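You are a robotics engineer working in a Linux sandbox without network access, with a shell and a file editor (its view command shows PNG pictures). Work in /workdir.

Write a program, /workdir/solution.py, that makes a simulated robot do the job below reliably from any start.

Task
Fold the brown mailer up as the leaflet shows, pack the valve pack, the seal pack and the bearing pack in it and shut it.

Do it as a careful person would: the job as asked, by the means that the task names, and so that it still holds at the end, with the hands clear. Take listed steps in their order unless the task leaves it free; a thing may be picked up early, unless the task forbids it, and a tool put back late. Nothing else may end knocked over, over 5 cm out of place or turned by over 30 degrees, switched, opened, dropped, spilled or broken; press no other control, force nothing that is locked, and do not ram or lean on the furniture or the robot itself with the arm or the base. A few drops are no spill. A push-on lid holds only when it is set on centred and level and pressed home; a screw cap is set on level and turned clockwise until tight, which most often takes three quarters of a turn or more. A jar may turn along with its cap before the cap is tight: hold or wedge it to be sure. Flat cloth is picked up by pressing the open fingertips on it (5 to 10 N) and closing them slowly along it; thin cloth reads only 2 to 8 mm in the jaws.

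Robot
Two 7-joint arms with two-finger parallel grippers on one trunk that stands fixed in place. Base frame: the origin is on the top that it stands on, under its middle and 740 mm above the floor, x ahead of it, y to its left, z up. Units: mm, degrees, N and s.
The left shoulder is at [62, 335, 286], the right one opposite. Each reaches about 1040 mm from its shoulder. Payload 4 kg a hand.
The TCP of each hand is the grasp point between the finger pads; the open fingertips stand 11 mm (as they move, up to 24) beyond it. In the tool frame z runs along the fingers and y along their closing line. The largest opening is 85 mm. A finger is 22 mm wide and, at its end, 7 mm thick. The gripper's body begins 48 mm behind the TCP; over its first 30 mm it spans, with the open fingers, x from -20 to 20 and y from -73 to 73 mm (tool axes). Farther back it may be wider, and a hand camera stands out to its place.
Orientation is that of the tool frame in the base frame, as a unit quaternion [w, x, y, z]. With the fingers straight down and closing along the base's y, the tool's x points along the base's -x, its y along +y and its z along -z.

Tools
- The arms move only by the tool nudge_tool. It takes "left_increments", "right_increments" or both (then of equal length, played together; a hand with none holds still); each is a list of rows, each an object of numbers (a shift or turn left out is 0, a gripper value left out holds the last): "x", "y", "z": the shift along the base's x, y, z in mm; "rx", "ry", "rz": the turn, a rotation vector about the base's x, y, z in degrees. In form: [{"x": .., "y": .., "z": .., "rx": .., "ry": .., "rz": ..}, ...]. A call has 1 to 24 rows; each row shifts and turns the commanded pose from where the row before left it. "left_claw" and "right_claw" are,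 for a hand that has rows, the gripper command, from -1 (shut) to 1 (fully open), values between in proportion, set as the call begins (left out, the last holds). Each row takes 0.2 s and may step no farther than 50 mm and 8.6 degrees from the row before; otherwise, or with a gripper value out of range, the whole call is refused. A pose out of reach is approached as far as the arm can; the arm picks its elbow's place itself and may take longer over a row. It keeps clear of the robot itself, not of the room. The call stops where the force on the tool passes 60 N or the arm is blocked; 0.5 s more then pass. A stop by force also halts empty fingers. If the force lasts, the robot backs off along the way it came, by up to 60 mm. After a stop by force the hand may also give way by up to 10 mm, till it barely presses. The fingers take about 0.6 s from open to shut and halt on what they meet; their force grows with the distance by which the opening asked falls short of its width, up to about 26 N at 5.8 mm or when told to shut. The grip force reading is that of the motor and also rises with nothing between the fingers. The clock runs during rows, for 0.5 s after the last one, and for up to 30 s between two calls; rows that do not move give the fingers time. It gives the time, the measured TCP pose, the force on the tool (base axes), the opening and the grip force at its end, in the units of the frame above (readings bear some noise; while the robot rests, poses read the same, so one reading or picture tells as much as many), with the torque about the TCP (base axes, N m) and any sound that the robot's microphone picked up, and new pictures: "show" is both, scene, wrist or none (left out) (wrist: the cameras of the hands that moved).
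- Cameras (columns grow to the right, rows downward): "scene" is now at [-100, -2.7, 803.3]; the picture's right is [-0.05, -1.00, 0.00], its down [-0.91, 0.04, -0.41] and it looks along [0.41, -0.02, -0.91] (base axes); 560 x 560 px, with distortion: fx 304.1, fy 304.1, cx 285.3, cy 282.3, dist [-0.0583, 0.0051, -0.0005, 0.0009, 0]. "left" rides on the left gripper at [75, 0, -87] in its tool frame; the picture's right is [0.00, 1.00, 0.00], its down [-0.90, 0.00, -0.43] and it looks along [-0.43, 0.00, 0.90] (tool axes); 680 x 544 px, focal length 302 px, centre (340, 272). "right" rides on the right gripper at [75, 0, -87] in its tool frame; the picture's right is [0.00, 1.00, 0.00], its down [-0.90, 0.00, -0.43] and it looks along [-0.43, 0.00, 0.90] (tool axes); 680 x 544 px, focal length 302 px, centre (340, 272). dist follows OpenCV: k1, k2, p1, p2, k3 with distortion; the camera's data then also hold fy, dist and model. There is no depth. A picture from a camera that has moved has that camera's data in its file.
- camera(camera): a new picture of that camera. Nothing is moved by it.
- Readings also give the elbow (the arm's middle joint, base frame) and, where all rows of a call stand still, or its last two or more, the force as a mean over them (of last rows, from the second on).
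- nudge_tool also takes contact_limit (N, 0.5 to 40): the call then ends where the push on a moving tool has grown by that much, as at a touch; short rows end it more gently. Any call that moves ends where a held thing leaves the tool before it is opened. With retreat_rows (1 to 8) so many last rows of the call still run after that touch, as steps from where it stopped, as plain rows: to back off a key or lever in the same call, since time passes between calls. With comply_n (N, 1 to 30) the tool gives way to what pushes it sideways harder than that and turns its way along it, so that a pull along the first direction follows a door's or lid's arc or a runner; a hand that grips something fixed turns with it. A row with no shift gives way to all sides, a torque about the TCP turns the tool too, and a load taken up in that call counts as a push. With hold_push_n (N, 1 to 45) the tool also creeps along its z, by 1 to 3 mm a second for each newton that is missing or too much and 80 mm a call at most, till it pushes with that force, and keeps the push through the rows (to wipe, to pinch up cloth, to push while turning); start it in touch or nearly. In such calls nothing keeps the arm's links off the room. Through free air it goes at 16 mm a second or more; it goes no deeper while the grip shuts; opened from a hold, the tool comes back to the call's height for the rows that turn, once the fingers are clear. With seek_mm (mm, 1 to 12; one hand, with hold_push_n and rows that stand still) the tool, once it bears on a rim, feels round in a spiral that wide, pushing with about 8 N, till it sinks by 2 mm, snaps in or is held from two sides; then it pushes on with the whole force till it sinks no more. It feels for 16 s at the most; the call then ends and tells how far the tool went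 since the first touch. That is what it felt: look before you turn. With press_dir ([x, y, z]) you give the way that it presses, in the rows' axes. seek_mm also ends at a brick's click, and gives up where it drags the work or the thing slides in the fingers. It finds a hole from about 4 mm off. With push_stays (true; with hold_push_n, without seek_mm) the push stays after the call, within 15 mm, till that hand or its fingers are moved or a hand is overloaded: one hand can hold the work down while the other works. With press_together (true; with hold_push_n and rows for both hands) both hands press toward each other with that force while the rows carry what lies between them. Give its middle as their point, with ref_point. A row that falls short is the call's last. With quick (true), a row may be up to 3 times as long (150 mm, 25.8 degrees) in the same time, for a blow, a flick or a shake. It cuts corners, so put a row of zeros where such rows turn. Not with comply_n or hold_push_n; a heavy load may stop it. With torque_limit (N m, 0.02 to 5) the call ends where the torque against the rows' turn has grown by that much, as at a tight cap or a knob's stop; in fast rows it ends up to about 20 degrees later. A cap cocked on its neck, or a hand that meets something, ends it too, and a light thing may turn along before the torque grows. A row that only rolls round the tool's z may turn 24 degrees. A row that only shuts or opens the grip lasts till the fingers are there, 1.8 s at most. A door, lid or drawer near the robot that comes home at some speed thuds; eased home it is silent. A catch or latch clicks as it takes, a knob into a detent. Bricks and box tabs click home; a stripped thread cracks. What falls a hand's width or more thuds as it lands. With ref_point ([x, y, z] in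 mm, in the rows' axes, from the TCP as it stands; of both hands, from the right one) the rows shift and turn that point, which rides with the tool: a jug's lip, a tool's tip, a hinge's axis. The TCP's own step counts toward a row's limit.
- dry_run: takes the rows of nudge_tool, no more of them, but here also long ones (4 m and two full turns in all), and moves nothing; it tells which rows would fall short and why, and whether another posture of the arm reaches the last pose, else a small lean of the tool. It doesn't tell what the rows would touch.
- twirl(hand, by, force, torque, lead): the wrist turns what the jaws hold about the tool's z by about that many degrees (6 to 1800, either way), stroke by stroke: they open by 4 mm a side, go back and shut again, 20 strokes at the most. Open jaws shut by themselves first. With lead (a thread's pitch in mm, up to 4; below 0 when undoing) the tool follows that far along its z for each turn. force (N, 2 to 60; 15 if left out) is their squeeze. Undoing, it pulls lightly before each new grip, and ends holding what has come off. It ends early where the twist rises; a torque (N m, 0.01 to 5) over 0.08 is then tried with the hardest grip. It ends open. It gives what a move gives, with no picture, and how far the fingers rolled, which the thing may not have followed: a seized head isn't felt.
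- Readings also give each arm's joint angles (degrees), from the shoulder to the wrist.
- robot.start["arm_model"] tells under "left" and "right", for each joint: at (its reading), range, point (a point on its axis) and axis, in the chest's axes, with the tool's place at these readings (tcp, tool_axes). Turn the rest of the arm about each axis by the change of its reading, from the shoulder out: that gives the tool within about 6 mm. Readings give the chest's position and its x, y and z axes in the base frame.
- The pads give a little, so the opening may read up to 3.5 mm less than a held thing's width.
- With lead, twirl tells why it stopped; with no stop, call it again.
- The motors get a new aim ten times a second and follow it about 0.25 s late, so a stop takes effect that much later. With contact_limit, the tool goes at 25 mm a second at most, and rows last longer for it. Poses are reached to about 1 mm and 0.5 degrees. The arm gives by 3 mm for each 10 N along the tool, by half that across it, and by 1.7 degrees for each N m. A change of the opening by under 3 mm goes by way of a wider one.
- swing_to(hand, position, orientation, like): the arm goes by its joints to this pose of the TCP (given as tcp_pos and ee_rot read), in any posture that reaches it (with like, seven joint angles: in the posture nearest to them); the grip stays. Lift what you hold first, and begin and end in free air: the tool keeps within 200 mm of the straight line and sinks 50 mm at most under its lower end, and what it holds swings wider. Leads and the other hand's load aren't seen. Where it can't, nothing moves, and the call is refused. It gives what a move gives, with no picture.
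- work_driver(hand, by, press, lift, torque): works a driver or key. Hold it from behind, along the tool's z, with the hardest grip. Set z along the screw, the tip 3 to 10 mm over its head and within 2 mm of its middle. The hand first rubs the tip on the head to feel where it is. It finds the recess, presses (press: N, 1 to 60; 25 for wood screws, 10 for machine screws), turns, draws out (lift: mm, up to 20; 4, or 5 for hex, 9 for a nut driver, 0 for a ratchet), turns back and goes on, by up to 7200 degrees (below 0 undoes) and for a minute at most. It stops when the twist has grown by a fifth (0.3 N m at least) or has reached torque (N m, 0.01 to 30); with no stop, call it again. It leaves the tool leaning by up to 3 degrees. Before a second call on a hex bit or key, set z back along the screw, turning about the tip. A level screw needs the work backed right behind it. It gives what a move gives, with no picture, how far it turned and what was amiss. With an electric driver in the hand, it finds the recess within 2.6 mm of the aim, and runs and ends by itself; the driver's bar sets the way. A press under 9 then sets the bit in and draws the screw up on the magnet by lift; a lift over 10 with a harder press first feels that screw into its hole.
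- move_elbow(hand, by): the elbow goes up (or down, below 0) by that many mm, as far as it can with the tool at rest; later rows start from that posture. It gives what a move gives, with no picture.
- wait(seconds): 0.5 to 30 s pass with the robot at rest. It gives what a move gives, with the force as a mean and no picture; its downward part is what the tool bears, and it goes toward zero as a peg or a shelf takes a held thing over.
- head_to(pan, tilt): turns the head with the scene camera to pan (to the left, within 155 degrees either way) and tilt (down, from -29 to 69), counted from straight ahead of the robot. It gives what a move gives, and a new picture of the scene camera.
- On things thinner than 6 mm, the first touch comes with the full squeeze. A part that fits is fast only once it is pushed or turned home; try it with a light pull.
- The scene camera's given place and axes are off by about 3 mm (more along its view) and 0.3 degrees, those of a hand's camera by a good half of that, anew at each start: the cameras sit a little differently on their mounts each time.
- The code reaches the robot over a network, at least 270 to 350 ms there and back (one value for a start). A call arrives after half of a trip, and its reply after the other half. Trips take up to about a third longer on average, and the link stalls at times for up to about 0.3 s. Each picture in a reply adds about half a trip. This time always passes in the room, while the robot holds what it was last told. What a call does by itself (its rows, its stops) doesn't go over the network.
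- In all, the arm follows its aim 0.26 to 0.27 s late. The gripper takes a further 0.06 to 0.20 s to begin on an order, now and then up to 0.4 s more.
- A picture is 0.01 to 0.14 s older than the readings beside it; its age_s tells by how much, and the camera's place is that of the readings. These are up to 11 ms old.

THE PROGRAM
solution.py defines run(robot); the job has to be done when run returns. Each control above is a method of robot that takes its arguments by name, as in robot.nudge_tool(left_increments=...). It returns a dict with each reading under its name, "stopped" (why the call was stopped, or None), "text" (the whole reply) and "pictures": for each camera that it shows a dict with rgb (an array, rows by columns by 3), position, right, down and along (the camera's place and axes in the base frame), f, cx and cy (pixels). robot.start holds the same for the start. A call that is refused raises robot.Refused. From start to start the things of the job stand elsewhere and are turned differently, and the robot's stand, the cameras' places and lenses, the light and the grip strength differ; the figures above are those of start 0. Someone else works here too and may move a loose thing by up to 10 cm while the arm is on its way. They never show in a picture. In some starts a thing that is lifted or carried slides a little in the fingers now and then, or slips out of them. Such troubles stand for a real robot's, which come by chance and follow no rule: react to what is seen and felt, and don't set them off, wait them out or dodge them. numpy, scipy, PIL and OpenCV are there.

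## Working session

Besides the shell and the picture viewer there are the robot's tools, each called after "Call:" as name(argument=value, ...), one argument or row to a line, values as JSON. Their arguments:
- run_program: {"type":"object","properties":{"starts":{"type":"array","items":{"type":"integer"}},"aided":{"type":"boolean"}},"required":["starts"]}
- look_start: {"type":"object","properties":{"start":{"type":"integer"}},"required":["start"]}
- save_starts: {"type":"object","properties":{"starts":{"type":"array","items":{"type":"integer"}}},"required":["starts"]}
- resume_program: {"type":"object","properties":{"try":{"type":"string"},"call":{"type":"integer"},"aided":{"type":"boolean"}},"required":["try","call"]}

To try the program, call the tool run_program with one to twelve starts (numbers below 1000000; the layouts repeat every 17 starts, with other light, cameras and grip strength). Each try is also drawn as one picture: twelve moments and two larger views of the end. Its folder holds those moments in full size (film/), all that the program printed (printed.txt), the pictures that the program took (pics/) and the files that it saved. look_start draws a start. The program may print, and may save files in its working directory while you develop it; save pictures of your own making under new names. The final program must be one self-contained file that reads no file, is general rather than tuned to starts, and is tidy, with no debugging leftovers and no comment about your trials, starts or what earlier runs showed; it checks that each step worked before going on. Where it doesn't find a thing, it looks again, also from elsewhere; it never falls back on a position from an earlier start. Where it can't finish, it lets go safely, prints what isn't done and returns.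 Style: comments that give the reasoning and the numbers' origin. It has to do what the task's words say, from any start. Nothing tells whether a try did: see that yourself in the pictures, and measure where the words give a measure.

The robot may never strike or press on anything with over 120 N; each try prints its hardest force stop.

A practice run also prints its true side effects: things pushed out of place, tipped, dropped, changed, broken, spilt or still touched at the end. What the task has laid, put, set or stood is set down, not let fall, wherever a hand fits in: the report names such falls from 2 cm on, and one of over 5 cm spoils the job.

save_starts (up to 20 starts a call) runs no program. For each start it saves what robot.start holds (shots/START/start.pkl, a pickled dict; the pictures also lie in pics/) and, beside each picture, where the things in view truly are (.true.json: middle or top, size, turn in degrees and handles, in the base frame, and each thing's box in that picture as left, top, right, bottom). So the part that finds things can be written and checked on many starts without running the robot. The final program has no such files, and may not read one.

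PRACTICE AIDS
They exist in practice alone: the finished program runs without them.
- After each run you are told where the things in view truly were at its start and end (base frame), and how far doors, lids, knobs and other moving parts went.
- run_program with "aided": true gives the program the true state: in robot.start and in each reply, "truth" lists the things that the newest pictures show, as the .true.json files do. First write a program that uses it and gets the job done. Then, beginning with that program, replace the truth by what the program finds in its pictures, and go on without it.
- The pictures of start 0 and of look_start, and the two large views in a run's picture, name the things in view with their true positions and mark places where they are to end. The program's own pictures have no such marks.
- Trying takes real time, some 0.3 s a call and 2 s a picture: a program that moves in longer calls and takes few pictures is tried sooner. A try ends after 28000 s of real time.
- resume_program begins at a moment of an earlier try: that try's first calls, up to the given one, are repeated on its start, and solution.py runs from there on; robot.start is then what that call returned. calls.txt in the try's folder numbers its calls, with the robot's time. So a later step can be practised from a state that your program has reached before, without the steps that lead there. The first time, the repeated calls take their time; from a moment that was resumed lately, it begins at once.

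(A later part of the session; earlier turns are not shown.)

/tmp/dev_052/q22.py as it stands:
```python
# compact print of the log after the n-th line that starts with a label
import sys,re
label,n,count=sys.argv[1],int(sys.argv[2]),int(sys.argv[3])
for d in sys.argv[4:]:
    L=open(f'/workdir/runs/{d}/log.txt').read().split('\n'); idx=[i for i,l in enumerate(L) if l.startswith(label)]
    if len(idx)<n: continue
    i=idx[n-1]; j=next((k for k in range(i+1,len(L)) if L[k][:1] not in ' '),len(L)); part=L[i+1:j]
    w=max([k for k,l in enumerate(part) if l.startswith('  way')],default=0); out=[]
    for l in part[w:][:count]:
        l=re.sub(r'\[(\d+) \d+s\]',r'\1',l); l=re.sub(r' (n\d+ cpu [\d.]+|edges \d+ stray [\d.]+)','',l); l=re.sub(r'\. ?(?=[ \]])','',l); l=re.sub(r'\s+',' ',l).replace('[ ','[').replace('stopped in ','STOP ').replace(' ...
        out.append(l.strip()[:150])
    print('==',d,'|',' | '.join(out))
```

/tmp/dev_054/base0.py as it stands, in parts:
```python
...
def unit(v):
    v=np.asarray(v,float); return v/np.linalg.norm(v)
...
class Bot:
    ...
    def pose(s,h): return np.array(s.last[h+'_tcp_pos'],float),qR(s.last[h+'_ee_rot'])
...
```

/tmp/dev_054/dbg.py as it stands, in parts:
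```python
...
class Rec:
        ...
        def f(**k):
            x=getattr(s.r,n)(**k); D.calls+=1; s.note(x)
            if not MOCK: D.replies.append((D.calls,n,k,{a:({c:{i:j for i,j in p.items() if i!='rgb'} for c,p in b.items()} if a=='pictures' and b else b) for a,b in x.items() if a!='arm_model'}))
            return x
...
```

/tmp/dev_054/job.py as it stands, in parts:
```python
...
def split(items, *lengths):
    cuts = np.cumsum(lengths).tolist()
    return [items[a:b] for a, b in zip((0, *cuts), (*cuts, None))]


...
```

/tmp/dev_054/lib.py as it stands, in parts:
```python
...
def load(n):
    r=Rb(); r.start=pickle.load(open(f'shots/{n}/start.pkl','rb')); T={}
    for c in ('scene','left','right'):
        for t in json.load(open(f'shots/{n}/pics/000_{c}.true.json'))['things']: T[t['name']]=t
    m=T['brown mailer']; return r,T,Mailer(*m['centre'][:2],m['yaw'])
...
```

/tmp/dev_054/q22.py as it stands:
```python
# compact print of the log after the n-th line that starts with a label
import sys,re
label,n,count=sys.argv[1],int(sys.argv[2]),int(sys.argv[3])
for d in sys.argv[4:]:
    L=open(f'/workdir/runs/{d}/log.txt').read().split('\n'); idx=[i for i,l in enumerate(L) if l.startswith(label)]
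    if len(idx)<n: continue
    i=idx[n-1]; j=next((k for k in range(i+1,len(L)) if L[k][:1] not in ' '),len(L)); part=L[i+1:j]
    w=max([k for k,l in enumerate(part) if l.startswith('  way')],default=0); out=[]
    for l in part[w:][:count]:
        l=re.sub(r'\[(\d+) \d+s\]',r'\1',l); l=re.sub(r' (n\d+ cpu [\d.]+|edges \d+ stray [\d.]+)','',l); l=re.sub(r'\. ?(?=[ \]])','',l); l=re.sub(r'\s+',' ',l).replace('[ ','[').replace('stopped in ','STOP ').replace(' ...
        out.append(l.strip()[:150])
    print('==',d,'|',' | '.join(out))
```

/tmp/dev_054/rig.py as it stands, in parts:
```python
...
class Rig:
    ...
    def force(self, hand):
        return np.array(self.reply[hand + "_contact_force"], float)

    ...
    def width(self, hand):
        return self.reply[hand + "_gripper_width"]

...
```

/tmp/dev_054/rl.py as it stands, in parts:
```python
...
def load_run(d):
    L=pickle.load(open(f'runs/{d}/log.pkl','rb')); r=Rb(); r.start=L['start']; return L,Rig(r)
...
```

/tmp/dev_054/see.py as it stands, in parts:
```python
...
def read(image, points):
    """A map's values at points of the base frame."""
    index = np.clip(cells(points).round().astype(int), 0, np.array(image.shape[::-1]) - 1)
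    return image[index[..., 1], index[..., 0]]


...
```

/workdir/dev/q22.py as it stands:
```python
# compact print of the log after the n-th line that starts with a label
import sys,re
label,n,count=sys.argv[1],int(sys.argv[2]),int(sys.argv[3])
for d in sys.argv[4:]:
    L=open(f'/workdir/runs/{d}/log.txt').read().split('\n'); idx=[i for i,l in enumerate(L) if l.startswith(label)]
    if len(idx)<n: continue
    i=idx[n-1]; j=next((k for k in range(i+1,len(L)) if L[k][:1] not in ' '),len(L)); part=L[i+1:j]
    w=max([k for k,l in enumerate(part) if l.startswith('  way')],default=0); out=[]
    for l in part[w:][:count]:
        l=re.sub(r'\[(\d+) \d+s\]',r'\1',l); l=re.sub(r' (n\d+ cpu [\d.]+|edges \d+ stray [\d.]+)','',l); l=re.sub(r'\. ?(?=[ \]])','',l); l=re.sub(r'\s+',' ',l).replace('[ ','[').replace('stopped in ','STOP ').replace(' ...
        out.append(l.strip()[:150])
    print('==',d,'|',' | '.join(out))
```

```bash
cd /workdir && cat > dev/q31.py <<'E'
exec(open('/workdir/dev/rl.py').read())
rows=[]
for d in sorted(glob.glob('runs/054_*')):
    L,rig=load_run(d[5:]); prev=None
    for c,m,k,x in L['replies']:
        if k.get('push_stays') and not (prev[2].get('push_stays')):
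            h='left' if 'left_increments' in k else 'right'
            rig.reply=prev[3]; p0,a=rig.pose(h); f0=rig.force(h); rig.reply=x; p1,a1=rig.pose(h); f=rig.force(h)
            up=-a[:,2]; th=np.degrees(np.arccos(up[2])); out=unit(up*(1,1,0)+1e-9)
            ax='x' if abs(out@a[:,0])>abs(out@a[:,1]) else 'y'
            rows.append((round(th),ax,k['hold_push_n'],rig.width(h)>20,p1[2]>40,np.degrees(np.arctan2(f@out,f[2])),(p1-p0)@out,np.degrees(np.arccos(-a1[2,2]))-th))
        if m=='nudge_tool': prev=(c,m,k,x)
import itertools
for key,g in itertools.groupby(sorted(rows),lambda r:r[:5]):
    g=np.array([r[5:] for r in g]); 
    if key[0]>3 and len(g)>1: print(key,len(g),g.mean(0).round(1),g.std(0).round(1))
E
python3 dev/q31.py; sed -n '1,14p;84,98p' dev/plans.py
```

```text
# ------------------------------------------------------------------- plans
# Each way of doing a step is a Plan: hand poses in the mailer frame. A step
# offers many, with different leans and rolls of the hand, so that one of them
# suits an arm wherever the mailer lies.
# A way of holding also has the jaws' opening at each pose, the force to press
# with, and the folds that it brings about.

Plan = collections.namedtuple("Plan", "poses opening cost push jaws newtons folds", defaults=(0, 0, None, (), 0, {}))

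CAMERAS = (-V, V, U, -U)
GRIP_JAWS = 30.0
# The shut fingers end 22 by 15 mm; 6 mm farther up they are 26 mm thick.
def holds(states, places):
    """Ways to press the card on the table that stay clear of its raised parts in all these states."""
    cloud = np.vstack([state.points() for state in states])
    cloud = cloud[cloud[:, 2] > 6]
    plans = []
    for place, (out, back), camera in itertools.product(
            places, [(0, 0), (12, 0), (-12, 0), (0, 12), (0, -12), (22, 0), (-22, 0), (0, 22), (0, -22), (0, -36)], CAMERAS):
        pose = standing((*place, CARD), lean(out, back, camera))
        poses = [shifted(pose, 12 * W), shifted(pose, W)]
        if clears(poses, 0, [cloud] * 2, 2):
            cost = np.hypot(*np.subtract(place, places[0])) / 50 + np.hypot(out, back) / 6
            plans.append(Plan(poses, 0, cost, jaws=(0, 0), newtons=34))
    return plans

/workdir/dev/q31.py:9: RuntimeWarning: invalid value encountered in arccos
  up=-a[:,2]; th=np.degrees(np.arccos(up[2])); out=unit(up*(1,1,0)+1e-9)
Traceback (most recent call last):
  File "/workdir/dev/q31.py", line 11, in <module>
    rows.append((round(th),ax,k['hold_push_n'],rig.width(h)>20,p1[2]>40,np.degrees(np.arctan2(f@out,f[2])),(p1-p0)@out,np.degrees(np.arccos(-a1[2,2]))-th))
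                 ~~~~~^^^^
ValueError: cannot convert float NaN to integer
```

```bash
cd /workdir && sed -i 's/np.arccos(up\[2\])/np.arccos(min(up[2],1))/; s/np.arccos(-a1\[2,2\])/np.arccos(min(-a1[2,2],1))/' dev/q31.py && python3 dev/q31.py
```

```text
(12, 'x', 34, False, np.False_) 14 [ 0.3 -0.2 -0.2] [4.3 0.3 0.2]
(12, 'y', 34, False, np.False_) 11 [ 7.3 -0.2  0.4] [8.6 1.  0.3]
(22, 'x', 20, False, np.False_) 9 [3.1 0.1 0.1] [1.3 0.3 0.1]
(22, 'x', 34, False, np.False_) 8 [ 8.1 -0.1  0.4] [1.8 0.2 0.2]
(22, 'y', 10, False, np.False_) 2 [8.4 0.  0.2] [7.4 0.1 0. ]
(22, 'y', 20, False, np.False_) 6 [ 6.6 -0.   0.4] [2.4 0.2 0.1]
(22, 'y', 34, False, np.False_) 13 [10.6 -0.1  0.8] [4.5 1.2 0.2]
(26, 'x', 32, True, np.True_) 4 [ 2.4 -1.1  1.1] [1.2 0.4 0.1]
(31, 'x', 32, True, np.True_) 11 [3.6 0.5 0.9] [1.8 1.3 0.3]
```

```bash
cd /workdir && sed -n '142,248p;302,314p' dev/see.py
```

```text
def agreement(views, box):
    return sum(view.agreement(box) for view in views) @ (1, -1)


def climbed(views, box, steps):
    """The place near the mailer's where its outline takes in most card."""
    best = agreement(views, box)
    for step in steps:
        for _ in range(6):
            moves = [box.moved(*(np.array([box.x, box.y, box.yaw]) + s * step * way)) for way in (U, V, W / 3) for s in (1, -1)]
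            scores = [agreement(views, move) for move in moves]
            if max(scores) <= best:
                break
            best, box = max(scores), moves[np.argmax(scores)]
    return box


def sought(views, box):
    """The same on a grid of places up to 120 mm and 36 degrees away."""
    steps = itertools.product(range(-120, 121, 40), range(-120, 121, 40), range(-36, 37, 18))
    return max((box.moved(box.x + x, box.y + y, box.yaw + yaw) for x, y, yaw in steps), key=lambda box: agreement(views, box))


def swept(views, box, name):
    """The fold at which a panel best covers the card in view; where the views cannot tell, the expected one."""
    angles = box.folds[name] + np.arange(-120, 61, 8)
    angles = angles[(angles > -25) & (angles < 135)]
    scores = [agreement(views, box.folded({name: a})) - (25 if name in EARS else 10) * abs(a - box.folds[name]) for a in angles]
    return box.folded({name: angles[np.argmax(scores)]})


class Eyes:
    """Takes pictures, fits the mailer's outline to them, and learns from that how the cameras sit."""

    def __init__(self, rig):
        self.rig = rig
        self.mounts, self.doubt = np.zeros(18), np.diag(MOUNT_SPREAD ** 2)
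        self.levels = dict.fromkeys(CAMERA_NAMES, 0.2)

    def mount(self, camera, mounts):
        return mounts.reshape(3, 6)[CAMERA_NAMES.index(camera)]

    def view(self, camera, picture=None):
        picture = picture or self.rig.picture(camera)
        load = [self.rig.point(hand, END) + 48 * ROUND for hand in self.rig.laden]
        return View(camera, picture, robot_parts(self.rig, camera), load, self.mount(camera, self.mounts), self.levels[camera])

    def learn_colours(self, views, box):
        for camera in CAMERA_NAMES:
            own = [view for view in views if view.camera == camera]
            warmth = np.concatenate([view.warm[(view.silhouette(box) > 0) & ~view.hidden] for view in own])
            if len(warmth) > 2000:
                self.levels[camera] = float(np.median(warmth))
            for view in own:
                view.classify(self.levels[camera])

    def fit(self, views, guess, loose, far):
        """The mailer that best fits the card's edges, with the cameras' mounts that go with it.

        loose tells for folds by how many degrees they may be off; far does so
        for the place, in mm. Gauss-Newton steps, each on the edges that lie
        nearest to the last outline. An edge counts only about as far off as
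        its point is in doubt, and that doubt shrinks from step to step."""
        doubt = block_diag(np.diag(np.array([far, far, far / 2.5, *loose.values()]) ** 2), self.doubt)
        prior = np.linalg.inv(doubt)
        moves = np.array([[name in line_of(panel) for name in loose] for panel in PANELS]).reshape(len(PANELS), -1)
        change, box = np.zeros(len(prior)), guess
        for share in np.geomspace(1.2, 0.07, 9):
            stiffness, pull, fitting = prior.copy(), -prior @ change, 0
            for view in views:
                view.remount(self.mount(view.camera, self.mounts + change[-18:]))
                points, panel, way, out, scale = view.edges(box, 2.5 + 20 * share)
                turning = lambda axis, about: np.radians((np.cross(axis, points - about) * way).sum(1))
                columns = [way[:, 0], way[:, 1], turning(W, box.origin)]
                columns += [turning(*box.crease(name)) * moves[panel, k] for k, name in enumerate(loose)]
                for camera in CAMERA_NAMES:
                    own = -1.0 * (camera == view.camera)
                    columns += [own * way @ a for a in view.axes.T] + [own * turning(a, view.place) for a in view.axes.T]
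                slopes = np.column_stack(columns)
                # An edge is good to half a pixel and the outline to 0.7 mm; neighbours err alike, so count one in five.
                noise = np.hypot(0.7, scale / 2)
                band = np.hypot(2 * noise, share * np.sqrt((slopes @ doubt * slopes).sum(1)))
                weights = 0.2 / noise ** 2 / (1 + (out / band) ** 2) ** 2
                stiffness += slopes.T @ (slopes * weights[:, None])
                pull += slopes.T @ (out * weights)
                fitting += np.count_nonzero(abs(out) < 1.5 * noise)
            change += np.linalg.solve(stiffness, pull)
            box = guess.moved(guess.x + change[0], guess.y + change[1], guess.yaw + change[2]).folded(
                {name: guess.folds[name] + angle for name, angle in zip(loose, change[3:])})
        doubt = np.linalg.inv(stiffness)
        card, other = sum(view.agreement(box) for view in views)
        return Fit(box, dict(zip(("x", "y", "yaw", *loose), np.sqrt(np.diag(doubt)))), fitting, other / max(card + other, 1),
                   self.mounts + change[-18:], doubt[-18:, -18:])

    def adopt(self, fit):
        """Keep the mounts of a good fit. Fits share their errors, so some doubt always stays."""
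        self.mounts, self.doubt = fit.mounts, fit.doubt + np.diag((0.06 * MOUNT_SPREAD) ** 2)


# spread: what is left open of the place and of each fold; edges: how many points
# of the outline lie on an edge; stray: the share of the outline that shows no card.
Fit = collections.namedtuple("Fit", "box spread edges stray mounts doubt")


# ---------------------------------------------------------------- the room
# Maps look straight down on the table, in cells of 4 mm; rows run along x.

def find_blank(views, table):
    """The flat blank's place to a few mm: where its outline takes in most card and least else."""
    votes = mapped(views, lambda view: np.where(view.hidden, 0, 2.0 * view.card - 1), CARD)
    votes = (np.clip(votes, -1, 1) * np.where(table.inside(MAP) > -60, 1, 0)).astype(np.float32)
    best, half = (0, None), 85
    for yaw in range(0, 360, 4):
        box = Mailer(*(MAP_FROM + half * CELL), yaw)
        shape = painted(box.faces())[:2 * half + 1, :2 * half + 1].astype(np.float32)
        _, score, _, (column, row) = cv2.minMaxLoc(cv2.matchTemplate(votes, shape, cv2.TM_CCORR))
        best = max(best, (score / shape.sum(), Mailer(*MAP[row + half, column + half], yaw)), key=lambda item: item[0])
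    return best[1] if best[0] > 0.3 else None
```

```bash
cd /workdir && sed -n '/^carry valve pack berths \[561/,/^carry valve pack berths \[614/p' runs/054_start54/log.txt | cut -c1-200 | head -24; echo; python3 dev/q22.py 'carry bearing pack berths' 1 40 054_start60 | cut -c1-220
```

```text
carry valve pack berths [561 1148s]
    [562 1154s] l[73. -5. 10.] F[-0.7 -0.1 -0.6] w0.1
    [563 1159s] l[591.  32.  99.] F[-0.6  0.3  0.2] w66.3 r[-236. -113.  259.] F[-0.3 -0.4  0.7] w25.6
  search [566 1162s] 3 valve pack [317. 588.  45.] (85, 40, 20) true [ 315.  588.   10. -135.]
  grasp left (40,) lean(-0,-0,-u)@[0. 0. 7.] to [342. -60.  10.]
    [567 1164s] l[589.  30.  41.] F[0.4 0.4 0.4] w66.3
    [568 1166s] l[590.  29.  13.] F[-0.4 -0.4 -0.2] w66.3
    [569 1168s] l[590.  29.   7.] F[-0.1  0.3  1. ] w40.0
    [570 1170s] l[590.  30.  92.] F[-0.1  0.1 -1. ] w40.0
    [571 1175s] l[ 21. -63. 175.] F[-0.3  0.4 -0.5] w40.0
    [572 1177s] l[-54.  -5. 103.] F[-0.7 -1.3  3.1] w40.0
  look[575 1179s] (320,1,92) shift 26 edges 138 stray 0.057 n2 cpu 0.9 front=87 | err 5.2 tilt 12 t-:90/86 front:87/91 back:94/89 lid:0/15 tuck:0/82
    [576 1182s] l[-53.  -4.  84.] F[ 0.9 -1.1  1.5] w40.0
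    [577 1184s] l[-54.  -3.  78.] F[-0.9 -0.6  1.1] w40.0 stopped in row 3 (left hand): the force on the tool changed by as much as was asked; the commanded pose now li
    [578 1186s] l[-45.  -3. 164.] F[ 0.3 -1.1 -0.1] w50.0
  search [581 1189s] 3 valve pack [237. -63.   2.] (85, 40, 20) true [239. -62.  13.   3.]
carry valve pack berths [581 1189s]
    [582 1195s] l[-50.  41. 332.] F[ 0.2 -0.5 -0.2] w66.0 r[-245. -121.  266.] F[ 0.2 -0.9 -0.2] w25.6
    elbow [583 1196s] left 38 -> 38 1.1s tool 0.1 
    [584 1201s] l[-59.  84. 339.] F[ 1.2 -0.   0. ] w66.0
    elbow [585 1202s] left 78 -> 71 1.2s tool 0.2 
    [586 1204s] l[-61.  88.  98.] F[-0.7 -2.   2.3] w66.4
    elbow [587 1207s] left 104 -> 4 2.3s tool 0.4 
    [591 1214s] r[  1.   1. 107.] F[-0.4 -0.7  0.6] w25.6

== 054_start60 | 354 r[306 87 108] F[-0.4 0.1 -0.1] w61.2 l[241 -115 266] F[-0.5 0.3 0] w0.2 | elbow 355 right 55 -> 6 2.0s tool 0.4 | 356 r[334 114 96] F[0.3 -0 -0.3] w61.2 | search 359 3 bearing pack [218 334 76] (75, 
```

```bash
cd /workdir && sed -n '/^carry bearing pack berths/,/^fold_wing 1/p' runs/054_start60/log.txt | cut -c1-260 | head -48; python3 - <<'E'
import pickle
L=pickle.load(open('runs/054_start60/log.pkl','rb'))
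for c,n,k,r in L['replies']:
    if c in (368,377): print(c,[l for l in r['text'].split('\n') if 'reach' in l],r['right_joint angles'],r['left_joint angles'],r['right_tcp_pos'],r['left_tcp_pos'])
E
```

```text
carry bearing pack berths [353 766s]
    [354 772s] r[306.  87. 108.] F[-0.4  0.1 -0.1] w61.2 l[ 241. -115.  266.] F[-0.5  0.3  0. ] w0.2
    elbow [355 774s] right 55 -> 6 2.0s tool 0.4 
    [356 775s] r[334. 114.  96.] F[ 0.3 -0.  -0.3] w61.2
  search [359 778s] 3 bearing pack [218. 334.  76.] (75, 35, 17) true [ 219.  333.    9. -104.]
  grasp right (35,) lean(-0,-0,+u)@[0. 0. 5.] to [339.  -3.   3.]
    [360 780s] r[337. 116.  40.] F[-0.7  0.   0.6] w61.2
    [361 782s] r[337. 117.  10.] F[ 1.6  0.1 -1.2] w61.2
    [362 784s] r[337. 116.   4.] F[0.  0.2 0.5] w34.6
    [363 788s] r[337. 116.  80.] F[-0.3  0.5  0.4] w34.6 right hand out of reach, approached as far as the arm can: row 3 (row 3: the arm would mee
    [364 789s] r[337. 116.  80.] F[ 0.7  0.3 -0.7] w34.6 right hand out of reach, approached as far as the arm can: row 1 (row 1: the arm would mee
    elbow [366 792s] right 143 -> 143 2.4s tool 0.0 
    [367 794s] r[338. 115.  54.] F[ 0.5 -0.1  0.3] w0.0 stopped in row 7 (right hand): the held thing left the tool; the commanded pose is now the measured one
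    [368 797s] r[339. 116. 143.] F[-0.2  0.  -1. ] w44.8
  !! Slip out of reach [368 797s]
  search [371 799s] 3 bearing pack [218. 335.  76.] (75, 35, 17) true [ 218.  334.    9. -104.]
carry bearing pack berths [371 799s]
    [372 808s] r[338. 117.  97.] F[ 0.9 -0.7 -0.4] w61.0 l[ 241. -115.  267.] F[ 1.1 -0.4 -0.1] w0.2
  search [375 810s] 3 bearing pack [218. 335.  76.] (75, 35, 17) true [ 218.  334.    9. -104.]
  grasp right (35,) lean(-0,-0,+u)@[0. 0. 5.] to [339.  -3.   3.]
    [376 812s] r[338. 116.  97.] F[-0.6  0.8  0.2] w61.0 right hand out of reach, approached as far as the arm can: row 1 (row 1: the arm would mee
    [377 814s] r[338. 117. 176.] F[ 0.7  0.5 -0.8] w44.7
  !! Slip out of reach [377 814s]
  search [380 816s] 3 bearing pack [217. 334.  76.] (75, 35, 17) true [ 218.  334.    9. -104.]
carry bearing pack berths [380 816s]
    [381 822s] r[340. 118. 129.] F[ 0.5 -0.6  0.4] w61.0 l[ 241. -115.  267.] F[0.5 0.2 0.2] w0.2 right hand out of reach, approached as far as the arm can: row 3 (row 3: the arm would mee
    elbow [382 824s] left 30 -> 23 1.3s tool 0.4 
    [383 826s] r[336. 117.  95.] F[-0.4 -0.4 -1.5] w61.0 l[ 242. -114.  265.] F[ 0.1 -0.5 -0.1] w0.2
  search [386 828s] 3 bearing pack [218. 336.  76.] (75, 35, 17) true [ 218.  334.    9. -104.]
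  grasp right (35,) lean(-0,-0,+u)@[0. 0. 5.] to [339.  -3.   3.]
    [387 830s] r[337. 117.  39.] F[-0.5 -0.1  0.3] w61.0
    [388 832s] r[338. 117.  11.] F[ 0.8 -1.1  0.8] w61.0
    [389 834s] r[338. 117.   5.] F[-0.2 -0.1  0. ] w34.7
    [390 835s] r[338. 118.  89.] F[-0.5 -0.2 -0.1] w0.0
    [392 838s] r[338. 118. 159.] F[0.2 1.  1.1] w0.0 right hand out of reach, approached as far as the arm can: row 3 (row 3: the arm would mee
    [392 838s] r[338. 118. 159.] F[0.2 1.  1.1] w0.0 right hand out of reach, approached as far as the arm can: row 3 (row 3: the arm would mee
  !! Slip the bearing pack is not in the hand [392 838s]
  search [395 840s] 3 bearing pack [210. 341.  76.] (75, 35, 17) true [ 210.  341.    9. -103.]
carry bearing pack berths [395 840s]
    [396 845s] r[340. 120. 144.] F[0.  0.6 0. ] w61.1 right hand out of reach, approached as far as the arm can: row 1 (row 1: the arm would mee
    [397 846s] r[340. 120. 143.] F[-0.2  0.9 -0.7] w61.1 l[ 263. -118.  265.] F[ 0.3 -0.2 -0.1] w0.2 left hand out of reach, approached as far as the arm can: row 1 (row 1: the arm would meet right hand out of reach, approached as far as the arm can: row 1 (ro
    [398 847s] r[340. 120. 143.] F[0.  0.  0.1] w61.1 l[ 272. -119.  265.] F[-1.6 -0.1  0.5] w0.2 left hand out of reach, approached as far as the arm can: row 1 (row 1: the arm would meet right hand out of reach, approached as far as the arm can: row 1 (row 1
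    [399 853s] r[-238. -112.  273.] F[-0.1  0.  -0.7] w61.1 l[344. 125.  95.] F[-0.4 -0.5  0.2] w60.6
    elbow [400 855s] right 36 -> 34 1.3s tool 0.1 
  search [403 858s] 3 bearing pack [210. 342.  77.] (75, 35, 17) true [ 210.  341.    9. -103.]
  grasp left (35,) lean(30,-0,+u)@[-1.  0.  6.] to [339.  -3.   3.]
    [404 859s] l[348. 125.  38.] F[-0.4 -0.1 -0.9] w60.6
    [405 861s] l[346. 125.  10.] F[ 0.2 -0.5 -0.4] w60.6
368 [] [64.5, 72.8, -78.5, 29.3, 71.5, 99.2, -17.7] [33.0, 14.2, 25.7, 94.5, -6.3, 72.6, -92.8] [218.8, 336.7, 164.3] [450.1, 239.5, 289.7]
377 [] [78.1, 61.6, 8.4, 24.5, -7.5, 94.1, 1.3] [33.0, 14.1, 25.7, 94.4, -6.3, 72.8, -92.8] [218.0, 336.0, 197.3] [450.2, 239.1, 290.5]
```

```bash
cd /workdir && show(){ awk -v a=$2 -v b=$3 '{ if (match($0,/\[[0-9]+ [0-9]+s\]/)) { c=substr($0,RSTART+1)+0 } if (c>=a && c<=b) print }' runs/054_start$1/log.txt | cut -c1-${4:-190}; }; echo 57; show 57 41 50; echo 63;  grep -n '!!' runs/054_start63/log.txt | cut -c1-20; sed -n '/^prise i-/,/^bend outer_lifting -1/p' runs/054_start63/log.txt | cut -c1-190 | head -22; echo 64; show 64 20 36; show 64 88 118
```

```text
57
  look[43 144s] (128,-140,268) shift 0 edges 309 stray 0.040 n2 cpu 0.9  | err 2.3
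swing [43 144s]
  route slow 4 {'right': array([407., -37.,  39.]), 'left': array([222., -63.,  41.])}
    [44 165s] r[ 62. 335. 225.] F[-0.6  0.1  0.2] w0.0 l[-565.  389.  184.] F[-0.1  0.1 -0.1] w0.0
    elbow [45 166s] left 53 -> 53 1.1s tool 0.2 
    [46 168s] r[ 33. 339. 197.] F[ 0.  -0.3 -0.2] w0.0 l[-648.  378.  261.] F[-0.2 -0.1 -0.8] w0.0 stopped in row 6 (left hand): the arm was blocked; the commanded pose is now the measured o
    elbow [47 169s] left 65 -> 65 1.2s tool 0.5 
  approach failed: stopped in row 6 (left hand): the arm was blocked; the commanded pose is now the measured one 24 40 [(2, 'right'), (-4, 'left'), (-14, 'right'), (-39, 'left'), (-43, 'left
  !! Slip stopped in row 6 (left hand): the arm was blocked; the commanded pose is now the measured one [47 169s]
  look[50 171s] (129,-140,268) shift 1 edges 289 stray 0.036 n2 cpu 1.0  | err 2.7
swing [50 171s]
63
170:  !! Slip stoppe
prise i- [191 414s]
    [192 419s] r[-52.  21.  15.] F[ 0.5  0.  -0.1] w0.0
    [193 423s] r[-76.  16.  96.] F[1.  0.  0.8] w0.0 l[ 45. -11.  17.] F[-0.   0.3 -0.4] w0.0
    elbow [194 425s] left 143 -> 7 2.7s tool 0.3 
    [195 430s] r[-183.   11.   92.] F[ 0.4 -0.4 -0.2] w0.0
    [196 434s] r[-257.    8.   15.] F[0.4 0.9 0.3] w0.0
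  way[196 434s] 23 right lean(-0,-15,+u)@[-257.    7.   15.] hold lean(-0,-0,-v)@[ 45. -10.   4.]
  look[199 435s] (342,-3,90) shift 0 edges 548 stray 0.029 n2 cpu 1.9 o+=42 i+=59 | err 1.4 o+:42/47 back:65/70 i+:59/51
    [200 439s] l[ 44. -10.   3.] F[-0.3  0.4  0.7] w0.0
    [201 441s] l[ 44. -10.   3.] F[ 6.5  6.1 33.6] w0.0
    [202 443s] l[ 44. -10.   3.] F[ 1.2  0.8 33.1] w0.0
  look[205 444s] (342,-3,90) shift 0 edges 535 stray 0.026 n2 cpu 0.9  | err 1.3 o+:41/47 back:65/70 i+:61/51
    [206 448s] l[ 44. -10.   3.] F[ 6.  -1.  34.3] w0.0
    [207 450s] r[-254.    7.    1.] F[ 0.8 -0.9  0. ] w0.0
    [208 451s] r[-250.    7.    1.] F[-0.3  0.1  0.8] w0.0 stopped in row 5 (left hand): the force on the tool passed its limit at 60 N (the readings are from after the 
  !! Slip stopped in row 5 (left hand): the force on the tool passed its limit at 60 N (the readings are from after the stop); the commanded pose is now the measured one [208 451s]
  look[211 453s] (342,-1,90) shift 3 edges 519 stray 0.025 n4 cpu 2.1 o+=38 i+=63 i-=-1 | err 1.5 o+:38/46 back:65/70 i+:63/51
prise i- [211 453s]
    [212 458s] l[ 41. -10.  15.] F[0.4 0.4 0.1] w0.0
    [213 459s] r[-257.    7.   15.] F[0.5 0.2 0. ] w0.0 l[ 45. -10.  15.] F[-0.6  0.6 -0.4] w0.0
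  way[213 459s] 27 right lean(-0,-15,+u)@[-257.    7.   15.] hold lean(-0,-0,-v)@[ 45. -10.   4.]
  look[216 461s] (342,-1,90) shift 0 edges 535 stray 0.029 n2 cpu 1.1 i-=-0 | err 1.5 o+:37/46 back:65/70 i+:64/51
64
    [20 74s] l[-370.   31.   76.] F[-0.9 -0.4 -0.5] w39.9
    [21 79s] l[-370.   32.    8.] F[-0.1 -0.7  0. ] w39.9 stopped in row 16 (left hand): the force on the tool changed by as much as was asked; the commanded pose now l
    [22 80s] l[-370.   32.   96.] F[-0.1 -0.  -1.1] w50.2
  look[25 82s] (244,449,213) shift 1 edges 203 stray 0.032 n2 cpu 0.9  | err 0.9
carry seal pack spare_places [25 82s]
    [26 90s] l[-245.  151.   97.] F[0.1 0.3 0.3] w70.9 r[179. 505. 280.] F[ 0.9  0.6 -0.6] w85.1
  search [29 93s] 3 seal pack [535. 456. 157.] (60, 45, 17) true [533. 455.   9. 157.]
  grasp left (45,) lean(-0,-0,+u)@[0. 0. 4.] to [636. 524.   0.]
    [30 94s] l[-248.  152.   39.] F[ 0.2 -0.2 -0.4] w70.9
    [31 96s] l[-249.  151.   11.] F[0.7 0.3 0.7] w70.9
    [32 98s] l[-249.  152.    3.] F[-0.2  0.4  0.4] w0.0
    [33 100s] l[-249.  151.   92.] F[-0.1  0.2 -0.9] w55.7
  !! Slip the seal pack is not in the hand [33 100s]
  search [36 102s] 3 seal pack [608. 473. 160.] (60, 45, 17) true [607. 473.   9. 160.]
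    [88 207s] r[26. 33.  3.] F[ 1.4  2.9 34. ] w0.0
  look[91 208s] (244,452,213) shift 3 edges 180 stray 0.024 n2 cpu 0.8  | err 2.3
    [92 212s] r[28. 35.  3.] F[ 1.1  4.1 32.8] w0.0
    [93 213s] l[  37. -146.    1.] F[-0.7  0.2  0. ] w0.0
    [94 214s] l[  36. -140.    0.] F[0.9 0.  0.3] w0.0 stopped in row 5 (right hand): the force on the tool passed its limit at 60 N (the readings are from after the
  !! Slip stopped in row 5 (right hand): the force on the tool passed its limit at 60 N (the readings are from after the stop); the commanded pose is now the measured one [94 214s]
  look[97 216s] (246,450,212) shift 3 edges 177 stray 0.024 n4 cpu 2.0 front=-0 | err 1.5
prise front [97 216s]
    [98 221s] r[29. 34. 17.] F[-1.   0.8  0. ] w0.0
    [99 222s] l[  37. -148.   15.] F[-0.3 -0.6  0.4] w0.0 r[30. 34. 18.] F[ 0.7  1.2 -0.5] w0.0
  way[99 222s] 22 left lean(-15,-0,-v)@[  37. -148.   15.] hold lean(-0,22,+u)@[30. 35.  7.]
  look[102 224s] (246,449,212) shift 0 edges 188 stray 0.023 n2 cpu 1.2 front=-0 | err 1.3
    [103 227s] r[29. 35.  7.] F[-0.4  0.4 -0.5] w0.0
    [104 229s] r[25. 34.  3.] F[ 6.4  9.1 25.8] w1.2
    [105 231s] r[25. 32.  5.] F[0.3 0.1 3.7] w0.1 stopped in row 5 (right hand): the arm was blocked; the commanded pose is now the measured one
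  look[108 232s] (247,454,212) shift 4 edges 197 stray 0.021 n2 cpu 1.0  | err 2.3
    [109 236s] r[22. 30.  3.] F[ 5.9  9.5 30.1] w1.3
    [110 238s] r[21. 29.  3.] F[ 1.3  7.2 33.7] w1.5
    [111 239s] l[  38. -146.    3.] F[1.3 0.8 6.4] w0.0
    [112 241s] l[  37. -134.    4.] F[ 1.2 -3.5  5.1] w0.0
    [113 243s] l[  37. -129.    4.] F[-0.1 -3.6  5.9] w0.0
    [114 244s] l[  36. -124.    4.] F[-0.2 -3.9  6.4] w0.0
    [115 246s] l[  36. -119.    4.] F[-0.6 -3.9  5.9] w0.0
    [116 247s] l[  38. -147.   16.] F[-0.1 -0.   0.4] w0.0
  !! Slip no edge was felt [116 247s]
```

```bash
cd /workdir && python3 - <<'E'
import pickle,numpy as np
def show(d,cs,h,txt=()):
    L=pickle.load(open(f'runs/{d}/log.pkl','rb')); print(d)
    for c,n,k,r in L['replies']:
        if c in cs and h+'_tcp_pos' in r:
            print(' ',c,n[:5],[a[0] for a in k if 'incr' in a],r['time_s'],r[h+'_tcp_pos'],r[h+'_contact_force'],np.round(r[h+'_joint angles']).astype(int),np.round(r[h+'_elbow']).astype(int))
            if c in txt: print('     ',[l[:330] for l in r['text'].split('\n') if 'reach' in l or 'stopped' in l])
show('054_start63',range(200,210),'left',(208,))
show('054_start64',[86,87,88,89,92,93,94,95,103,104,105],'right',(94,105))
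show('054_start60',(363,),'right',(363,))
show('054_start57',(44,45,46,47),'left',(46,))
show('054_start64',(496,497,498,504,505),'right',(498,))
for d in ('054_start64','054_start57'):
    S=pickle.load(open(f'runs/{d}/scene.pkl','rb')); print(S['table'],S['room']['back'],S['room']['leaflets'])
E
```

```text
054_start63
  200 nudge ['l'] 439.4 [352.5, 40.7, 27.0] [-0.4, -0.3, 0.7] [ 48  39   5 113  -6  28 -39] [237 140 614]
  201 nudge ['l'] 441.3 [352.5, 40.8, 26.5] [-6.1, 6.5, 33.6] [ 48  39   5 113  -6  28 -38] [240 137 611]
  202 nudge ['l'] 443.2 [352.4, 41.1, 26.5] [-0.8, 1.2, 33.1] [ 48  38   4 114  -6  27 -38] [240 141 617]
  203 head_ [] 444.5 [352.4, 41.0, 26.5] [-0.3, 1.7, 32.3] [ 48  38   4 114  -6  27 -38] [240 141 617]
  206 nudge ['l'] 448.5 [352.4, 40.8, 26.5] [1.0, 6.0, 34.3] [ 48  39   5 114  -6  27 -39] [242 136 615]
  207 nudge ['r'] 449.7 [352.4, 40.8, 26.5] [1.3, 6.0, 34.0] [ 48  39   5 114  -6  27 -39] [242 136 615]
  208 nudge ['r'] 451.4 [351.9, 40.8, 26.9] [-0.6, 0.3, 1.3] [ 48  39   5 114  -6  28 -39] [239 138 614]
      ['stopped in row 5 (left hand): the force on the tool passed its limit at 60 N (the readings are from after the stop); the commanded pose is now the measured one']
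  209 head_ [] 452.8 [351.9, 40.9, 26.9] [-0.8, -0.7, 1.8] [ 48  38   5 114  -6  28 -39] [241 140 615]
054_start64
  86 nudge ['r'] 202.9 [242.7, 395.0, 28.9] [-0.4, 0.3, 0.4] [ 68  67  -1  48 -21  53 155] [208  29 450]
  87 nudge ['r'] 204.8 [244.0, 398.9, 25.2] [-2.5, -10.6, 27.9] [ 68  68  -2  48 -21  52 156] [213  26 446]
  88 nudge ['r'] 206.6 [244.0, 398.5, 25.1] [0.4, -3.2, 34.0] [ 67  67  -3  51 -21  49 157] [215  24 452]
  89 head_ [] 208.0 [244.0, 398.5, 25.1] [-0.6, -3.3, 33.7] [ 67  67  -3  51 -21  49 157] [215  24 452]
  92 nudge ['r'] 211.6 [243.9, 398.6, 25.1] [1.3, -4.0, 32.8] [ 67  67  -3  51 -21  49 156] [212  25 453]
  93 nudge ['l'] 212.9 [243.9, 398.6, 25.1] [2.5, -5.1, 33.9] [ 67  67  -3  51 -21  49 156] [212  25 453]
  94 nudge ['l'] 214.5 [244.1, 398.1, 26.0] [-0.2, -2.5, 5.3] [ 67  67  -3  51 -21  49 156] [218  22 453]
      ['stopped in row 5 (right hand): the force on the tool passed its limit at 60 N (the readings are from after the stop); the commanded pose is now the measured one']
  95 head_ [] 215.9 [243.6, 398.8, 26.5] [-0.1, -0.4, 3.5] [ 67  67  -3  51 -21  49 156] [215  24 452]
  103 nudge ['r'] 226.9 [245.3, 396.4, 29.3] [0.5, -0.1, -0.5] [ 68  68  -2  47 -19  54 154] [213  28 447]
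  104 nudge ['r'] 228.7 [247.7, 399.6, 24.6] [-0.6, -11.1, 25.8] [ 67  68  -3  47 -19  52 154] [215  25 445]
  105 nudge ['r'] 231.1 [247.7, 400.3, 26.5] [-0.2, -0.2, 3.7] [ 66  67  -5  50 -19  49 156] [220  22 447]
      ['stopped in row 5 (right hand): the arm was blocked; the commanded pose is now the measured one']
054_start60
  363 nudge ['r'] 788.3 [218.7, 334.1, 104.0] [-0.5, -0.3, 0.4] [ 62  76 -75  38  69  92 -21] [264  22 392]
      ['right hand out of reach, approached as far as the arm can: row 3 (row 3: the arm would meet the other arm; short by 9.0 mm and 0.0 degrees)']
054_start57
  44 nudge ['r', 'l'] 165.2 [529.2, 419.7, 205.7] [0.1, 0.1, -0.1] [-40  27 -20  98 -17  52  61] [204 457 661]
  45 move_ [] 166.3 [529.3, 419.8, 205.9] [-0.3, 0.0, -0.4] [-40  27 -20  98 -17  52  61] [204 457 661]
  46 nudge ['r', 'l'] 168.2 [514.8, 503.9, 279.9] [-0.1, 0.2, -0.8] [-64  22 -30 100 -31  52  98] [120 472 678]
      ['stopped in row 6 (left hand): the arm was blocked; the commanded pose is now the measured one']
  47 move_ [] 169.4 [515.0, 503.4, 279.8] [-0.1, 0.1, -0.5] [-64  22 -30 100 -31  52  98] [120 472 678]
054_start64
  496 nudge ['r'] 972.9 [287.3, 263.3, 236.9] [0.0, 0.2, -0.6] [ 71  26   2 101   2  12  -6] [ 124 -156  664]
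  497 nudge ['r'] 974.3 [287.0, 261.6, 236.5] [-0.3, 0.1, -0.3] [ 71  26   2 102   2  12  -6] [ 124 -157  665]
  498 nudge ['r'] 976.9 [290.7, 260.0, 220.7] [-0.8, -1.6, 3.0] [ 10  58 -64 102 -28  10  31] [ 408 -278  512]
      ['stopped in row 8 (right hand): the arm was blocked (upper arm on something outside); the commanded pose is now the measured one']
  504 nudge ['r', 'l'] 987.5 [267.6, 254.5, 224.7] [-0.1, -0.1, 0.1] [ 10  58 -65 103 -28  12  31] [ 410 -277  513]
  505 move_ [] 991.3 [266.9, 254.6, 224.3] [-0.3, -0.4, 0.7] [ 41  39  -8 104 -88  49  72] [ 259 -160  616]
{'middle': array([410.99993896, 230.99987793]), 'half': array([700.0355835 , 395.97970581]), 'yaw': 45.0, 'axes': array([[ 0.70710678, -0.70710678],
       [ 0.70710678,  0.70710678]])} [ 0.70710678 -0.70710678] [(array([517.66287699, 183.52199057]), array([ 0.8337123 , -0.55219906]), np.float32(235.284))]
{'middle': array([ 333.2026062 , -155.40966797]), 'half': array([708.61328125, 404.15328979]), 'yaw': 90.25019830465317, 'axes': array([[-0.00436677, -0.99999047],
       [ 0.99999047, -0.00436677]])} [0.99999047 0.00436677] [(array([ 470.00320308, -118.25308347]), array([0.99967969, 0.02530835]), np.float32(261.94937))]
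```

```bash
cd /workdir && cat dev/q22.py | head -12; python3 dev/q22.py 'roll 1' 1 22 054_start59 054_start63 054_start66| cut -c1-1700; python3 dev/q22.py 'roll -1' 1 19 054_start59 054_start63 | cut -c1-1500; sed -n '/^ROLL_JAWS/,/^def tuck_holds/p' dev/plans.py
```

```text
# compact print of the log after the n-th line that starts with a label
import sys,re
label,n,count=sys.argv[1],int(sys.argv[2]),int(sys.argv[3])
for d in sys.argv[4:]:
    L=open(f'/workdir/runs/{d}/log.txt').read().split('\n'); idx=[i for i,l in enumerate(L) if l.startswith(label)]
    if len(idx)<n: continue
    i=idx[n-1]; j=next((k for k in range(i+1,len(L)) if L[k][:1] not in ' '),len(L)); part=L[i+1:j]
    w=max([k for k,l in enumerate(part) if l.startswith('  way')],default=0); out=[]
    for l in part[w:][:count]:
        l=re.sub(r'\[(\d+) \d+s\]',r'\1',l); l=re.sub(r' (n\d+ cpu [\d.]+|edges \d+ stray [\d.]+)','',l); l=re.sub(r'\. ?(?=[ \]])','',l); l=re.sub(r'\s+',' ',l).replace('[ ','[').replace('stopped in ','STOP ').replace('the force on the tool','F')
        out.append(l.strip()[:150])
    print('==',d,'|',' | '.join(out))
== 054_start59 | way243 30 left lean(45,-8,-v)@[192 -8 58] hold lean(-0,-0,+u)@[-97 0 48] | look246 (342,0,90) shift 0 o+=47 i+=51 i-=58~3 | err 2.1 i-:58/54 | 247 r[-116 4 67] F[-0.3 -0.8 5.5] w82.3 | 248 r[-108 3 63] F[-0.7 0.1 4.5] w58.4 | 249 r[-101 1 57] F[-1.2 -0.5 6.5] w44.1 | 250 r[-95 -0 52] F[-1.9 -0.1 7.8] w35.6 | 251 r[-95 -1 52] F[-0.3 -0.3 10.3] w36.1 | look254 (341,1,90) shift 1 front=92 back=91 o+=40 fe-=106~4 be-=106~4 | err 2.1 fe+:78/88 fe-:106/102 be-:106/100 | 255 l[93 -10 55] F[-1 -0.6 0.8] w57.6 | 256 l[101 -26 143] F[-0.2 0.8 0.1] w85.5 | 257 r[-102 1 56] F[-0.2 -0.7 4.3] w45.5 | 258 r[-110 3 62] F[-1.1 -0.8 3.9] w60.7 | 259 r[-117 4 66]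 F[-0.4 0.5 4.7] w83.4 | 260 r[-120 4 82] F[0.8 0.2 0.5] w81.4 | !! Slip the inner wall has caught on something 260 | look263 (343,-0,90) shift 2 front=73 back=66 fe+=79~3 be+=81~4 o+=53 t+=6~8 i+=49~8 fe-=77~3 be-=76~3 i-=56 | err 2.3 fe-:77/74 i+:49/54 t+:6/1
== 054_start63 | way261 30 left lean(45,-8,-v)@[194 -8 57] hold lean(-0,-0,+u)@[-97 0 48] | look264 (342,-2,90) shift 0 o+=46 i+=49 | err 2.9 o-:52/48 i-:57/48 be-:78/82 | 265 r[-119 0 66] F[-0.3 -0 6.2] w86.6 | 266 r[-111 -0 61] F[-0.3 0.6 4.9] w62.1 | 267 r[-104 -1 55] F[0.3 0.2 5.6] w44.6 | 268 r[-99 -2 52] F[-0.5 -0.1 7.7] w35.2 | 269 r[-98 -2 50] F[-0.6 -0.2 11.3] w35.5 | look272 (341,-1,90) shift 2 front=92 back=91 o+=40 fe-=106~4 be-=106~4 o-=47 | err 2.2 fe-:106/97 fe+:77/87 i-:54/47 be-:106/101 | 273 l[93 -7 55] F[-0.1 0.2 3.2] w46.3 | 274 l[89 14 26] F[-0.4 0.3 1.4] w44.3 | 276 l[94 15 24] F[-3.6 2 3.3] w30.4 | 276 l[94 15 24] F[-3.6 2 3.3] w30.4 | 277 l[99 15 21] F[-4.6 -0.3 1.9] w19.6 | 278 r[-99 -2 55] F[-0.6 -0.2 0.9] w51.6 | 279 l[105 15 19] F[-1.1 -0.2 9.3] w9.1 | 280 l[105 15 18] F[3.3 4 43.5] w9.1 | 281 l[105 13 14] F[4.3 5.3 46.8] w9.1 | 282 l[104 12 10] F[3.9 6.3 44.4] w11.0 heard: click, click | 283 l[106 1 84] F[-0.3 0.8 -0.3] w26.7 | look286 (341,-1,89) shift 2 fe+=90 be+=90 o+=90 t+=90 i+=90 fe-=100~3 be-=100~3 i-=54 | err 2.7 fe-:100/92 i-:54/47 be-:100/96
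== 054_start66 | way303 24 left lean(45,-8,-v)@[191 -8 57] hold lean(-0,-0,-u)@[-97 0 48] | look306 (341,-2,90) shift 2 o+=45 i+=55 o-=47 i-=52 | err 1.3 back:66/70 fe+:78/71 | 307 r[-118 2 66] F[-0.8 0.2 6.2] w84.5 | 308 r[-109 1 61] F[-0.6 -1.2 5.8] w60.4 | 309 r[-102 0 56] F[-0.9 -0.6 6] w45.0 | 310 r[-97 -1 52] F[-1 -0.3 7.8] w36.2 | 311 r[-97 -1 52] F[-0.3 -0.9 9.8] w36.9 | look314 (341,-1,90) shift 1 front=93 back=91 o+=38 i+=53 fe-=106~4 be-=106~4 | err 1.1 fe-:106/101 be-:106/99 fe+:78/88 | 315 l[94 -7 57] F[1.6 0.4 2.8] w44.6 | 316 l[89 15 28] F[1 -1.5 2.9] w44.6 | 317 l[94 16 23] F[0.7 0.2 4.7] w31.9 | 318 l[97 16 21] F[-2.6 -0.8 2.4] w22.1 | 319 r[-97 -0 57] F[-0.4 -0.8 0.9] w53.0 | 320 l[104 15 18] F[1.3 0.9 7.5] w9.9 | 321 l[105 15 16] F[6.9 6.7 45.5] w9.2 | 322 l[105 14 13] F[6.4 7.1 43.5] w9.2 | 323 l[104 12 10] F[3.9 7.4 44.6] w10.6 heard: click, click | 324 l[104 2 84] F[0.2 -1 0.5] w26.8 | look327 (338,-1,90) shift 3 fe+=90 be+=90 o+=90 t+=90 i+=90 fe-=100~3 be-=100~3 | err 1.4 fe-:100/94 be-:100/94 i+:90/86
== 054_start59 | way299 25 right lean(-45,-8,-v)@[-191 -8 58] hold lean(-0,-0,+u)@[70 -10 4] | look302 (342,-0,91) shift 1 o-=46 i-=54 | err 0.8 fe-:100/88 be-:100/88 | 303 l[70 -10 5] F[-0.7 -0.1 0.1] w0.0 | 304 l[69 -10 2] F[5.5 4.6 35.9] w0.0 | 305 l[69 -10 2] F[-0.1 0.1 34] w0.0 | look308 (342,-0,91) shift 0 o-=46 i-=54 | err 0.9 fe-:100/88 | 309 r[-94 -7 57] F[-1 0.7 2.8] w45.2 | 310 r[-87 14 29] F[3.9 -2.1 3.7] w54.4 | 311 r[-89 -4 118] F[-0.1 -0.2 0.4] w82.7 | !! Slip the inner wall has caught on something 311 | look314 (342,0,91) shift 1 front=92 back=91 fe-=100~4 be-=100~4 o-=54 t-=26~7 i-=43~6 | err 1.5 fe-:100/88 t-:26/1 i-:43/68 be-:100/88
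== 054_start63 | way290 25 right lean(-45,-8,-v)@[-192 -8 58] hold lean(-0,-0,+u)@[70 -10 4] | look293 (340,-1,89) shift 0 o-=47 i-=51 | err 2.4 fe-:100/88 be-:100/88 | 294 l[70 -9 4] F[0.5 0.6 -0.4] w0.1 | 295 l[70 -10 2] F[5.1 7.1 35.8] w0.1 | 296 l[69 -10 2] F[-1.4 -0.5 33.3] w0.1 | look299 (340,-1,89) shift 0 o-=47 i-=51 | err 2.5 fe-:100/88 | 300 r[-94 -8 57] F[0.1 -0.2 1.7] w44.8 | 301 r[-91 13 28] F[0.1 -1.8 1.7] w45.0 | 302 r[-96 14 23] F[-0.1 -0.5 0.8] w31.1 | 303 r[-100 14 21] F[-0.5 2.1 3.3] w20.0 | 304 r[-105 14 19] F[-1.1 1.4 7.5] w9.3 | 305 r[-105 14 18] F[-4.2 4.3 43.7] w9.3 | 306 r[-105 12 13] F[-5.6 3.9 45] w9.5 heard: click, click | 307 r[-106 -0 86] F[-0.4 -0.7 -0.7] w25.7 | look310 (340,-1,89) shift 0 fe-=90 be-=90 o-=90 t-=90 i-=90 | err 2.5 t-:90/85 i-:90/94
ROLL_JAWS = (44.0, 30.0, 18.0, 9.3)
# Shares of the way at which an inner wall is bent in, and then half the angle between it and the outer wall.
BENDING, CLOSING = (0, 0.25, 0.5, 0.7, 0.87), (45, 38, 32, 27, 24, 22)


def rolls(box, s):
    """An inner wall rolled over: the upper finger bends it in, then the jaws slide down over both walls and close.

    While it bends the wall, the finger keeps to one spot, 35 mm from the crease, and follows the
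    way that the two creases take by themselves; sliding, it would drag the box along.
    The hand ends leaning along the wall, so that the edge of its palm can press the wall's top."""
    outer, roll = box.folds["outer", s], box.folds["top", s] + box.folds["inner", s]
    way = [(outer - 8, roll - 12), *((outer + share * (90 - outer), roll + share ** 1.8 * (92 - roll)) for share in BENDING)]
    lid = box.points(without=[n for n in PANELS if n not in ("lid", "tuck", ("wing", s))])
    wide, plans = ROLL_JAWS[0], []
    for first, last in itertools.product((-8, -16, -28), (-36, -40)):
        def astride(jaws, half, back):
            """Both fingertips on the V of the upright outer wall and the inner wall."""
            leg = (jaws / 2 - 3.15 - HINGE_W * cos(half)) / sin(half) if half else 50
            top = np.array([s * (FLOOR_U - 3.15 * cos(half)), 0, 65.2 + 3.15 * sin(half)])
            point = top + (leg * cos(half) - HINGE_W * sin(half)) * lean(s * half)[:, 2]
            return put(point - (8 + 0.8 * (back - first)) * V, turn(V, s * half) @ lean(0, back, -V), reach(jaws) * W)

        axes, poses = astride(wide, CLOSING[0], first)[1], []
        tip = np.array([(x, -np.sign(s * axes[0, 1]) * (wide / 2 + y), reach(wide)) for x in (-PAD_X, PAD_X) for y in (0, PAD_T)])
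        for state in (box.folded(side_folds(s, *folds)) for folds in way):
            normal = state.panel(("inner", s))[0][:, 2]
            depth = tip @ axes.T @ normal
            point = state.on(("inner", s), (s * (TOP_U + 35), -8, 0)) - (depth.max() - depth.mean()) * normal
            poses.append(put(point, axes, tip.mean(0)))
        poses += [astride(wide, half, back) for half, back in zip(CLOSING, np.linspace(first, last, len(CLOSING)))]
        poses += [astride(jaws, np.degrees(np.arcsin(max(jaws / 2 - 4.65, 0) / 46)).round(1), last) for jaws in ROLL_JAWS[1:]]
        if clears(poses, wide, [lid] * len(poses)) and above_table(poses, wide, 4):
            plans.append(Plan(poses, wide, abs(first + 8) / 6 + abs(last + 36) / 3))
    return plans


def tuck_holds(box):
```

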